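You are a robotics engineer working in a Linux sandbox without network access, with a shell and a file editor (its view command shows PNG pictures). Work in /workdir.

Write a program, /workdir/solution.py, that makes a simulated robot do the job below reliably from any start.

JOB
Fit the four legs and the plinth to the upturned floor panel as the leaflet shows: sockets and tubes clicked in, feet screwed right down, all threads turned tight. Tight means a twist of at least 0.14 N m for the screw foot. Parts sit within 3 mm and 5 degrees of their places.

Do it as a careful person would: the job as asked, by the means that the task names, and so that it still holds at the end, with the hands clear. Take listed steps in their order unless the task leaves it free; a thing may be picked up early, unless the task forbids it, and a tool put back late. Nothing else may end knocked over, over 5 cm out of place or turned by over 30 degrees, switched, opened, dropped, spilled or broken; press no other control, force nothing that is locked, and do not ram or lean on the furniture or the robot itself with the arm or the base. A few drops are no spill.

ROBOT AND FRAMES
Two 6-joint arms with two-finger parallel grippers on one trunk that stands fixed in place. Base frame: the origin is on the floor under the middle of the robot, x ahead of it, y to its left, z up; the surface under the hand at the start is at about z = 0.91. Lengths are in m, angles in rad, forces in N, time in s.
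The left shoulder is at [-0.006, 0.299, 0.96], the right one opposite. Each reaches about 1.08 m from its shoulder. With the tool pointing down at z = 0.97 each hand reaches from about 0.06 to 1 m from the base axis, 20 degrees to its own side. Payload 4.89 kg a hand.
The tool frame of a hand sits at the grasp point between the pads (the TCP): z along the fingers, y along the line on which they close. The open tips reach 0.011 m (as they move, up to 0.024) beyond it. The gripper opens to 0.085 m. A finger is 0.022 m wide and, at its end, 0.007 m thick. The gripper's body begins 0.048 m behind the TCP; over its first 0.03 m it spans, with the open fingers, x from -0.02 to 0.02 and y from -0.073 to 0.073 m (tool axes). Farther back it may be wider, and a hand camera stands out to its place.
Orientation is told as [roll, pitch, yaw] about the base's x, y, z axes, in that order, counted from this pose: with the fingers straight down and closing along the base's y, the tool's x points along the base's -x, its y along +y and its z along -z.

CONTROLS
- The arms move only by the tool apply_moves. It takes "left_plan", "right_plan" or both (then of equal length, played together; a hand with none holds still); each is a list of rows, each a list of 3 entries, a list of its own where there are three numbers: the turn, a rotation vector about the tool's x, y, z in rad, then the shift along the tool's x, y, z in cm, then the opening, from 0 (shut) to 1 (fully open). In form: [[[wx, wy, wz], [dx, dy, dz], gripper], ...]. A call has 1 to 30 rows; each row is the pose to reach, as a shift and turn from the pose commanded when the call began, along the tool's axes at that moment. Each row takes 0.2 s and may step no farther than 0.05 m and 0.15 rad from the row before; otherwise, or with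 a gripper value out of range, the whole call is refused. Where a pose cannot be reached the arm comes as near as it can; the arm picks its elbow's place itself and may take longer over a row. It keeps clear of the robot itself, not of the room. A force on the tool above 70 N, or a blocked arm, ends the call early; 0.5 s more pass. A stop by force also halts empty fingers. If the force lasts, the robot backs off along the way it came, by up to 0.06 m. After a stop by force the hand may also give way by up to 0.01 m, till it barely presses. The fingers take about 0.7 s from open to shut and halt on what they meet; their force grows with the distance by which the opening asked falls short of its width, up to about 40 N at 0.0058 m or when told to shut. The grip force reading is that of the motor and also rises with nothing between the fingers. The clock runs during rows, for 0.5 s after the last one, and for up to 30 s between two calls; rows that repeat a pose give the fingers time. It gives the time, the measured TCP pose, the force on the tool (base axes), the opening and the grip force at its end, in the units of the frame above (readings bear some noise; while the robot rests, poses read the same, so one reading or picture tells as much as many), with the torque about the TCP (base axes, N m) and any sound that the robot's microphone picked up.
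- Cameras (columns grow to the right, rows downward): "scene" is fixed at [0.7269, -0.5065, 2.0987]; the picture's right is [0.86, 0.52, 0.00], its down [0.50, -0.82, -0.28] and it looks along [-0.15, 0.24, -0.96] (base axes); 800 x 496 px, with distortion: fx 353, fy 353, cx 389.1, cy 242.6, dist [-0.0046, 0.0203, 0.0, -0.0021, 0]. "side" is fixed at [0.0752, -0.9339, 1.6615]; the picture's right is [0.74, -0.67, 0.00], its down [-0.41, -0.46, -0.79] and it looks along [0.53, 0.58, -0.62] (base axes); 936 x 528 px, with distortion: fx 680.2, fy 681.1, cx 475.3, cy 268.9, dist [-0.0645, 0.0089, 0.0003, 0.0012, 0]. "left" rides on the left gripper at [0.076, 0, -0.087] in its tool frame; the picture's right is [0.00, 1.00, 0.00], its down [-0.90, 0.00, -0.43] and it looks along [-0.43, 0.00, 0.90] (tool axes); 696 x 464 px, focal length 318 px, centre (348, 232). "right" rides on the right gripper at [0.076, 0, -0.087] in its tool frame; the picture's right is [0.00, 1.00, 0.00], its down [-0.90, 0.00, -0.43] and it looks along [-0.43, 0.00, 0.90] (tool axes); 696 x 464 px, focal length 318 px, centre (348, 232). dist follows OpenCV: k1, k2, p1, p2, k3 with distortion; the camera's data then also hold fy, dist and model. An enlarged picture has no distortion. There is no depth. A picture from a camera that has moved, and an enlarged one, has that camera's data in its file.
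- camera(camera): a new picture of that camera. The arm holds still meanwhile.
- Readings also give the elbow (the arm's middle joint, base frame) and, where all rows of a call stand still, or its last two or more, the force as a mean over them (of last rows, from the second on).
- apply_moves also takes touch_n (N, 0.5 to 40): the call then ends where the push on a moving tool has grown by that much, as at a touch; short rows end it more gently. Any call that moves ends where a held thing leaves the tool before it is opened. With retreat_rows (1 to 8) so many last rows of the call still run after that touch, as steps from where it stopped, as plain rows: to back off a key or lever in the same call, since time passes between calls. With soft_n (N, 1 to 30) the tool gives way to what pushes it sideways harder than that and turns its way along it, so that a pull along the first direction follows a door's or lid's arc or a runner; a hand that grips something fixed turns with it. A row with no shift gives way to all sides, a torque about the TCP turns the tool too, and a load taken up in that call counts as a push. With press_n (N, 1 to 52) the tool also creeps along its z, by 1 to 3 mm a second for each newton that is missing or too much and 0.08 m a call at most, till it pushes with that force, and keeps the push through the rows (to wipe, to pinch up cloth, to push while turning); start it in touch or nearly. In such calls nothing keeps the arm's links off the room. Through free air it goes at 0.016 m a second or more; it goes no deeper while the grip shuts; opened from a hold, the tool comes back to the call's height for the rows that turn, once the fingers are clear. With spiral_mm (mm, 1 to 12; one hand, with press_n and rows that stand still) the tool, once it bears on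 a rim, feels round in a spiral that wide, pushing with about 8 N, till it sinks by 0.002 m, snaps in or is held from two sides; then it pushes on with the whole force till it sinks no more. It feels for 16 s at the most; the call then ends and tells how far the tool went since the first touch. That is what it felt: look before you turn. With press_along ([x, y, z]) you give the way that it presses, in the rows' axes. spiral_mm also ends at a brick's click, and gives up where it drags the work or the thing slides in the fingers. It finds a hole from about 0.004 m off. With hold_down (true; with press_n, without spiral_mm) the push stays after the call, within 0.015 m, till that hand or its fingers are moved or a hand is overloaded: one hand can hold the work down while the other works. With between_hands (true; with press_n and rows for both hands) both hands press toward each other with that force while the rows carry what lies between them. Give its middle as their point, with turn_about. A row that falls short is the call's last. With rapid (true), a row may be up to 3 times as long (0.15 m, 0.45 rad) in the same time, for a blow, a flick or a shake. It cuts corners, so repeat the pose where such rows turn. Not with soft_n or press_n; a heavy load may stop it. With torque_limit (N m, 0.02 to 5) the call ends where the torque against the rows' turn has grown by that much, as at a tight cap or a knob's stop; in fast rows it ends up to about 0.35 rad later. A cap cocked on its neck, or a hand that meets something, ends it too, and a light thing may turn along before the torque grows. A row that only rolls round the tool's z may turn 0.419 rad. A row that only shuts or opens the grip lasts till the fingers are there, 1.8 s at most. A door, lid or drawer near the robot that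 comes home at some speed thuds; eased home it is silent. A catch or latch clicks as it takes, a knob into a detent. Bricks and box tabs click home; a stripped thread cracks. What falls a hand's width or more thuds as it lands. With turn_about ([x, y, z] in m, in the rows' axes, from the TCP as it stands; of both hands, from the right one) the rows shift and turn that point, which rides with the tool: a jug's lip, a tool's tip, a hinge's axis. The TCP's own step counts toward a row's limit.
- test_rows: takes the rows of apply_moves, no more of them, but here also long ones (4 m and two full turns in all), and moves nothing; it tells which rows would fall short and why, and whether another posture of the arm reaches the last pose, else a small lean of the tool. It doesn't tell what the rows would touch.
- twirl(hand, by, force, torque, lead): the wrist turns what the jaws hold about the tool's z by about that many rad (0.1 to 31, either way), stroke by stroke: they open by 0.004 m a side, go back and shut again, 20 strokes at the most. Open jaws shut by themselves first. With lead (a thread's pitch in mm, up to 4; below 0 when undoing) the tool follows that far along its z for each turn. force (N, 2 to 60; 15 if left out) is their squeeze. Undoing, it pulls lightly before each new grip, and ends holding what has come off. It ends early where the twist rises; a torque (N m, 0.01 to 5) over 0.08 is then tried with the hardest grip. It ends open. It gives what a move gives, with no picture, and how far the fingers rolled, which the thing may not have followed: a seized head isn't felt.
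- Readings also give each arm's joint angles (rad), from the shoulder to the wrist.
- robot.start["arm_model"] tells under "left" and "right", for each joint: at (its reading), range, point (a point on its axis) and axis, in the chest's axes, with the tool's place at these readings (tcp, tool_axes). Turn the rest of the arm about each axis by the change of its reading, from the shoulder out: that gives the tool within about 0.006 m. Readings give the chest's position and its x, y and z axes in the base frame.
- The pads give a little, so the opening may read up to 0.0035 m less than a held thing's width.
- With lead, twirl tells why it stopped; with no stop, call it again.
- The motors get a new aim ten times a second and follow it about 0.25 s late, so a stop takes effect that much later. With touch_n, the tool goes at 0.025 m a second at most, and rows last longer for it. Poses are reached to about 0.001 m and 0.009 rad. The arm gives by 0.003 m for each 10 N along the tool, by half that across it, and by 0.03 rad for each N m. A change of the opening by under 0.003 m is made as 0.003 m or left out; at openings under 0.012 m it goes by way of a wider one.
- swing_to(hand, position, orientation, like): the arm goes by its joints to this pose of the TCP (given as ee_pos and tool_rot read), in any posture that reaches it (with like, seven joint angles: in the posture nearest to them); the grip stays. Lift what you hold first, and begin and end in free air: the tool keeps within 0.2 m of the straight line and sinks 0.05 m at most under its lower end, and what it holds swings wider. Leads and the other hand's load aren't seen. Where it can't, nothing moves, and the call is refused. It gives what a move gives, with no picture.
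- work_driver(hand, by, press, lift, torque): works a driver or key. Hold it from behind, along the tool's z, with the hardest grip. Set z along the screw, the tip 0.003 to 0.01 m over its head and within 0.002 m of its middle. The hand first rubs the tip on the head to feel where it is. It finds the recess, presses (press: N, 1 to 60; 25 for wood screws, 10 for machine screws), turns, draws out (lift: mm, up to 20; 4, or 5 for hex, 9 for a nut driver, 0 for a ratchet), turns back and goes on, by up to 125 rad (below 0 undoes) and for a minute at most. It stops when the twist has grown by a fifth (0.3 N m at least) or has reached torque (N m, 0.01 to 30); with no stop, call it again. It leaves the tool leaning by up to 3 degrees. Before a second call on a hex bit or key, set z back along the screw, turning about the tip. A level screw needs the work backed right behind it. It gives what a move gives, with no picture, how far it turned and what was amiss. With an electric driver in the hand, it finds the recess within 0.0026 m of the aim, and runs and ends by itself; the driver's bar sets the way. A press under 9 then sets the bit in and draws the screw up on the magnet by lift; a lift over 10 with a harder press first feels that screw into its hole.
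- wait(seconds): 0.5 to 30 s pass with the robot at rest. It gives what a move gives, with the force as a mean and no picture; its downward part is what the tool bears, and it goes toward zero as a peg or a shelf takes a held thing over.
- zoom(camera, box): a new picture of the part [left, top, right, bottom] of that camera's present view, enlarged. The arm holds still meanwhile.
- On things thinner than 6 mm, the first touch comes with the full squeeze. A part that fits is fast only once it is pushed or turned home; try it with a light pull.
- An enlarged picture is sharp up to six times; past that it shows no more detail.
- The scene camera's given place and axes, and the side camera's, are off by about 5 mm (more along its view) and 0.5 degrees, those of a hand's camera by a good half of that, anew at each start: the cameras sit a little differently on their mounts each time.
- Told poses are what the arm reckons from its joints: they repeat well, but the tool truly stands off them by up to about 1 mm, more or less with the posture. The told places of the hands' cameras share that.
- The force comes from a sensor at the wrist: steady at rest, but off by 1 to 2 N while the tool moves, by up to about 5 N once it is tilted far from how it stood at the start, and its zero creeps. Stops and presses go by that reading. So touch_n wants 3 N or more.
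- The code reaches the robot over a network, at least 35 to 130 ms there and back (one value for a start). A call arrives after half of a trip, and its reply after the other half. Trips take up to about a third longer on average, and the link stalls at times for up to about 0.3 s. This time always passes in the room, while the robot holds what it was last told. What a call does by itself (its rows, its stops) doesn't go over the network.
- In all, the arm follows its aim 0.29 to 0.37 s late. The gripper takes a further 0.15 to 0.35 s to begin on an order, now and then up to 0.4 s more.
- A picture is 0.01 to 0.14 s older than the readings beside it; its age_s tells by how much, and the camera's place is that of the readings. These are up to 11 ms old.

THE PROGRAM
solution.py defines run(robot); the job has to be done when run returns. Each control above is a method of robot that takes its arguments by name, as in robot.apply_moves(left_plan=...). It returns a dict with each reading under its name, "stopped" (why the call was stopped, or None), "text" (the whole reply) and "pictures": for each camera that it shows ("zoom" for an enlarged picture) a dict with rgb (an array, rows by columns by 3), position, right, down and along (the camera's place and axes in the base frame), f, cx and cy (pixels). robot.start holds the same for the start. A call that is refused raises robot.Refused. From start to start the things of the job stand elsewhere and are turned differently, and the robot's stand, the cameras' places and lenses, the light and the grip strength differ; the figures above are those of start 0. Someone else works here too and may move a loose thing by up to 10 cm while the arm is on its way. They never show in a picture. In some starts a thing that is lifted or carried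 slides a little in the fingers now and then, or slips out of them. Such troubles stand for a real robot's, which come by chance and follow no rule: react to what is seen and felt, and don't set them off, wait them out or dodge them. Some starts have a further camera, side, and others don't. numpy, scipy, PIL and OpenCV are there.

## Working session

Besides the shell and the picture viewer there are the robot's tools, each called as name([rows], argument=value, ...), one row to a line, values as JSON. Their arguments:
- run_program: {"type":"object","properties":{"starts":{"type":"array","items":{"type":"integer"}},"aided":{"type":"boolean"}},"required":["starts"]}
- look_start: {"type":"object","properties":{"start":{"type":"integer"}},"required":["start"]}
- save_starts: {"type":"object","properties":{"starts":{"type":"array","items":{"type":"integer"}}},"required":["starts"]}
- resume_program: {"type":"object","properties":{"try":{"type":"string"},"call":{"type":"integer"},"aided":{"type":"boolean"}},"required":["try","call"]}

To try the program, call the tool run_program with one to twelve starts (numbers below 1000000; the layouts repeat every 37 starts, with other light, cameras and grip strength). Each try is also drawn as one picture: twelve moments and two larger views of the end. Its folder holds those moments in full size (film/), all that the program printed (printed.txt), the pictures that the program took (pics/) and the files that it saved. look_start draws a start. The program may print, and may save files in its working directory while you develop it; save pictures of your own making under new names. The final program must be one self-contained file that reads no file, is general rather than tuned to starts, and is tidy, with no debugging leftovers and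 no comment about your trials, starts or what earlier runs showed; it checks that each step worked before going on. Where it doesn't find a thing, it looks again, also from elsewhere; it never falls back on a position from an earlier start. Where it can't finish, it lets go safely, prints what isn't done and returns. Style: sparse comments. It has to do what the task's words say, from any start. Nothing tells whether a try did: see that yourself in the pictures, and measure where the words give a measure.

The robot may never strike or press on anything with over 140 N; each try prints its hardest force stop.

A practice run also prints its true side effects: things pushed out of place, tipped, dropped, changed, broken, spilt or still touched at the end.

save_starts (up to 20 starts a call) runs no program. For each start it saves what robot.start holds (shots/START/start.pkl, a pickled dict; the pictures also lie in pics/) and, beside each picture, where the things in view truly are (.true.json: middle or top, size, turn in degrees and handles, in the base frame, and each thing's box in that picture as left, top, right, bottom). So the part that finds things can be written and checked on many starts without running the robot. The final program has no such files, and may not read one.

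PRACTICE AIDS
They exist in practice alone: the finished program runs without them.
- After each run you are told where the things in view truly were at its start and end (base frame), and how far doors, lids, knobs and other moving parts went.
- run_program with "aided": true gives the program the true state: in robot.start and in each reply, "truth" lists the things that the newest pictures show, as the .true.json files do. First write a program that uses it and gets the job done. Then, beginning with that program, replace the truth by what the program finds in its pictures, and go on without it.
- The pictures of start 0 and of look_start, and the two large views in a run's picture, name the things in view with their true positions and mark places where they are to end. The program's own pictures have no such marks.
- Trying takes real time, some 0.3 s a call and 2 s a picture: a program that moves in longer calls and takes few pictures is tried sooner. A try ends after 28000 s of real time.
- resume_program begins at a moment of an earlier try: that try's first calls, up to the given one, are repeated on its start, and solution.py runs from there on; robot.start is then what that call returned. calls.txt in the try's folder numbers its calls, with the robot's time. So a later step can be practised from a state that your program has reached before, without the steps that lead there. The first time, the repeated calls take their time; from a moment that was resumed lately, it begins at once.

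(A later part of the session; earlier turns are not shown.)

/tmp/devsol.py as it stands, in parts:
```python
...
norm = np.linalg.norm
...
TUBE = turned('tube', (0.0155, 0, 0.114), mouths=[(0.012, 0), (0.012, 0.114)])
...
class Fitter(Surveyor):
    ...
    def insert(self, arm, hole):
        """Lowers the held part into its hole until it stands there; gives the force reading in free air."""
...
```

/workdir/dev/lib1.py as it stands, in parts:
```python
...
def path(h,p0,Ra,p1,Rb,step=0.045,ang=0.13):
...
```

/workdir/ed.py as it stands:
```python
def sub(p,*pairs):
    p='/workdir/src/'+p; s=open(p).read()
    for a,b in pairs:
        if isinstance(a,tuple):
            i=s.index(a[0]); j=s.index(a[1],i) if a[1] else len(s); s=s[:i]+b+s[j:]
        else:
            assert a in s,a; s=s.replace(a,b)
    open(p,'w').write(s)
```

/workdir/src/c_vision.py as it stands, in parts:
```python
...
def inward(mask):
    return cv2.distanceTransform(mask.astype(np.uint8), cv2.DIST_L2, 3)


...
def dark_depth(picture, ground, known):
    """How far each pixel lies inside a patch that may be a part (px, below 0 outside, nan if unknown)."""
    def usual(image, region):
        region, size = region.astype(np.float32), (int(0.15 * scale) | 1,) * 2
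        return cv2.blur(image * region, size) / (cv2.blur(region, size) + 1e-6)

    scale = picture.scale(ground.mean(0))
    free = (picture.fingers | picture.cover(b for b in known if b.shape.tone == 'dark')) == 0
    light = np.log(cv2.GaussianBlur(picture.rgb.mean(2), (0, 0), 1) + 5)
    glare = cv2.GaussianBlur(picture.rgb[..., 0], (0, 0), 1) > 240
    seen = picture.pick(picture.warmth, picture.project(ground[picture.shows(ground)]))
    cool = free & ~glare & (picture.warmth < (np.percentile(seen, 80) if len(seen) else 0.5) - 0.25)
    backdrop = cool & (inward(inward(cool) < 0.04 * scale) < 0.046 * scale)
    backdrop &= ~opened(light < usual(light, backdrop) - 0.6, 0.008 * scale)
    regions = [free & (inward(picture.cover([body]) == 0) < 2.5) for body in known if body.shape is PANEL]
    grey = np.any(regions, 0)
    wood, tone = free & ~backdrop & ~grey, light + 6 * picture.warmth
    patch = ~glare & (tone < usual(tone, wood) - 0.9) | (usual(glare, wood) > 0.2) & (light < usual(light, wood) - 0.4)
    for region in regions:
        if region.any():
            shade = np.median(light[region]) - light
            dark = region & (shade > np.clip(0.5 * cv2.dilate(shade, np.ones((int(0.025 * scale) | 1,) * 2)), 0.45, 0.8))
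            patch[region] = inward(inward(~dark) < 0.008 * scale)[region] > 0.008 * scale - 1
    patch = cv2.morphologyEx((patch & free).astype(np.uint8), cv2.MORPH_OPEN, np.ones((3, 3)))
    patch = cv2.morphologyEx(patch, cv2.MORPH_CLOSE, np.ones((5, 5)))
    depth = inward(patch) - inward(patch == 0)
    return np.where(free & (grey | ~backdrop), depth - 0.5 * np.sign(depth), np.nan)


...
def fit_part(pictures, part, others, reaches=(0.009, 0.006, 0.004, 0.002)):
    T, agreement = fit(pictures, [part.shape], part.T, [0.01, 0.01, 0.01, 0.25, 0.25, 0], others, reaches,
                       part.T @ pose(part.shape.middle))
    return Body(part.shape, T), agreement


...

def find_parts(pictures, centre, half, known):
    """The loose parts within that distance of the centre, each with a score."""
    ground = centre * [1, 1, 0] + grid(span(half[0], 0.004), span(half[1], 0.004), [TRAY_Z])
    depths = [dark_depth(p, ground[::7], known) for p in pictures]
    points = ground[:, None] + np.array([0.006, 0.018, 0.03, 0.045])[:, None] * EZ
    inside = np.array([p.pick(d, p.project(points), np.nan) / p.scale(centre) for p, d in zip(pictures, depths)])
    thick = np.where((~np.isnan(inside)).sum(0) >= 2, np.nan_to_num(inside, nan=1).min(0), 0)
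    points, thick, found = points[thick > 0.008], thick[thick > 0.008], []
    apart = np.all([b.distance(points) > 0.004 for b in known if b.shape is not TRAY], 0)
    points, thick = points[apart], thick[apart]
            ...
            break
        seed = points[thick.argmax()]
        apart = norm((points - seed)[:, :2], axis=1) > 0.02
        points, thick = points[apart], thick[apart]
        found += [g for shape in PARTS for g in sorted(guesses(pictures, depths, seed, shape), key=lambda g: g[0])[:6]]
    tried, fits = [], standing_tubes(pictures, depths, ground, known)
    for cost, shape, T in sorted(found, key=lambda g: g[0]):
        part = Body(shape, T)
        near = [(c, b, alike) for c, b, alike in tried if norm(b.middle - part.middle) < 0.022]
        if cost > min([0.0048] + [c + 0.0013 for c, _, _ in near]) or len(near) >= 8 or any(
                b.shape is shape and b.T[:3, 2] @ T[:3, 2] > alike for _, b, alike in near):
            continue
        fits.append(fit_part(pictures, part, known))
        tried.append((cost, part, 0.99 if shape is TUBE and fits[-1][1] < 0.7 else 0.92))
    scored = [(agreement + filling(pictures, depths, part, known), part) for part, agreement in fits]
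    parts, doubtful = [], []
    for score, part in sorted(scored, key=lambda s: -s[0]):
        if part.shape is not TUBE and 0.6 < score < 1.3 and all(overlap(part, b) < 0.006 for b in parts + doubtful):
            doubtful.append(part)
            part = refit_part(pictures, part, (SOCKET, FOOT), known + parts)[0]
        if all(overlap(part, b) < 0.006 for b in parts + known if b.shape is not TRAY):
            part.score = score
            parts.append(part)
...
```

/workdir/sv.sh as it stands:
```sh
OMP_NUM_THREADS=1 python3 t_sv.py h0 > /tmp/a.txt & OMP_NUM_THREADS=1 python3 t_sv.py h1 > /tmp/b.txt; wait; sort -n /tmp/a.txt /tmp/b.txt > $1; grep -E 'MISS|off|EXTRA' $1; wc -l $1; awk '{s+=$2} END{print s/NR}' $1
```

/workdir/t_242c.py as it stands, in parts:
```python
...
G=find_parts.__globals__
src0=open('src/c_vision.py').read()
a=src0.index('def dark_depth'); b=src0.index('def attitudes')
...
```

```bash
cd /workdir && cat > /tmp/e3.py <<'E'
import sys; sys.path.insert(0,'/workdir')
from ed import sub
sub('c_vision.py',
("""        near = [(c, b, alike) for c, b, alike in tried if norm(b.middle - part.middle) < 0.022]
        if cost > min([0.0048] + [c + 0.0013 for c, _, _ in near]) or len(near) >= 8 or any(
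                b.shape is shape and b.T[:3, 2] @ T[:3, 2] > alike for _, b, alike in near):
            continue
        fits.append(fit_part(pictures, part, known))
        tried.append((cost, part, 0.99 if shape is TUBE and fits[-1][1] < 0.7 else 0.92))
""","""        near = [(c, b, agreement) for c, b, agreement in tried if norm(b.middle - part.middle) < 0.022]
        if cost < min([0.0048] + [c + 0.0013 for c, _, _ in near]) and len(near) < 8 and not any(
                covered(part, b, agreement) for _, b, agreement in near):
            fits.append(fit_part(pictures, part, known))
            tried.append((cost, part, fits[-1][1]))
"""),
("""def find_parts(pictures, centre, half, known):
""","""def covered(guess, earlier, agreement):
    \"\"\"Whether the fit from an earlier guess nearby makes this one needless.\"\"\"
    alike = 0.99 if guess.shape is TUBE and agreement < 0.7 else 0.92
    return guess.shape is earlier.shape and guess.T[:3, 2] @ earlier.T[:3, 2] > alike and (
        agreement > 0.55 or norm(guess.middle - earlier.middle) < 0.008)


def find_parts(pictures, centre, half, known):
"""),
("""            patch[region] = inward(inward(~dark) < 0.008 * scale)[region] > 0.008 * scale - 1
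""","""            patch[region] = inward(inward(~dark) < 0.008 * scale)[region] > 0.008 * scale - 1
"""))
E
python3 /tmp/e3.py; python3 t_sv.py 129 & python3 t_sv.py 179; wait; ls sv | wc -l
```

```text
179 28s min1.2
129 38s min1.5
54
```

```bash
cd /workdir && (bash sv.sh /tmp/sv3.txt > /tmp/sv3.out 2>&1; echo done >> /tmp/sv3.out) & sleep 570; cat /tmp/sv3.out; wc -l /tmp/a.txt /tmp/b.txt
```

```text
 23 /tmp/a.txt
 21 /tmp/b.txt
 44 total
```

```bash
cd /workdir; for i in $(seq 50); do grep -q done /tmp/sv3.out && break; sleep 8; done; cat /tmp/sv3.out; wc -l /tmp/a.txt /tmp/b.txt; pgrep -fa t_sv; cmp solution.py bak/final_044.py && echo same
```

```text
11 29s min1.6 off foot[0.916, -0.313, 0.945] t0>foot e10 t29 s1.6
48 23s min1.5 off socket[0.637, -0.42, 0.94] t0>socket e6 t153 s1.4 off foot[0.916, -0.313, 0.945] t0>foot e3 t8 s1.6
62 15s min1.5 off foot[0.797, 0.343, 0.945] t0>foot e7 t23 s1.7
84 20s min1.5 off socket[0.53, -0.319, 0.94] t0>socket e3 t157 s1.3
85 33s min1.5 off socket[0.637, -0.42, 0.94] t0>socket e4 t157 s1.5
122 35s min1.5 off foot[0.916, -0.313, 0.945] t0>foot e3 t8 s1.6
150 26s min1.2 off foot[0.862, -0.31, 0.945] t0>foot e3 t12 s1.5
183 30s min1.4 off socket[0.522, -0.455, 0.94] t0>socket e7 t160 s1.4
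54 /tmp/sv3.txt
25.3333
done
  27 /tmp/a.txt
  27 /tmp/b.txt
  54 total
same
```

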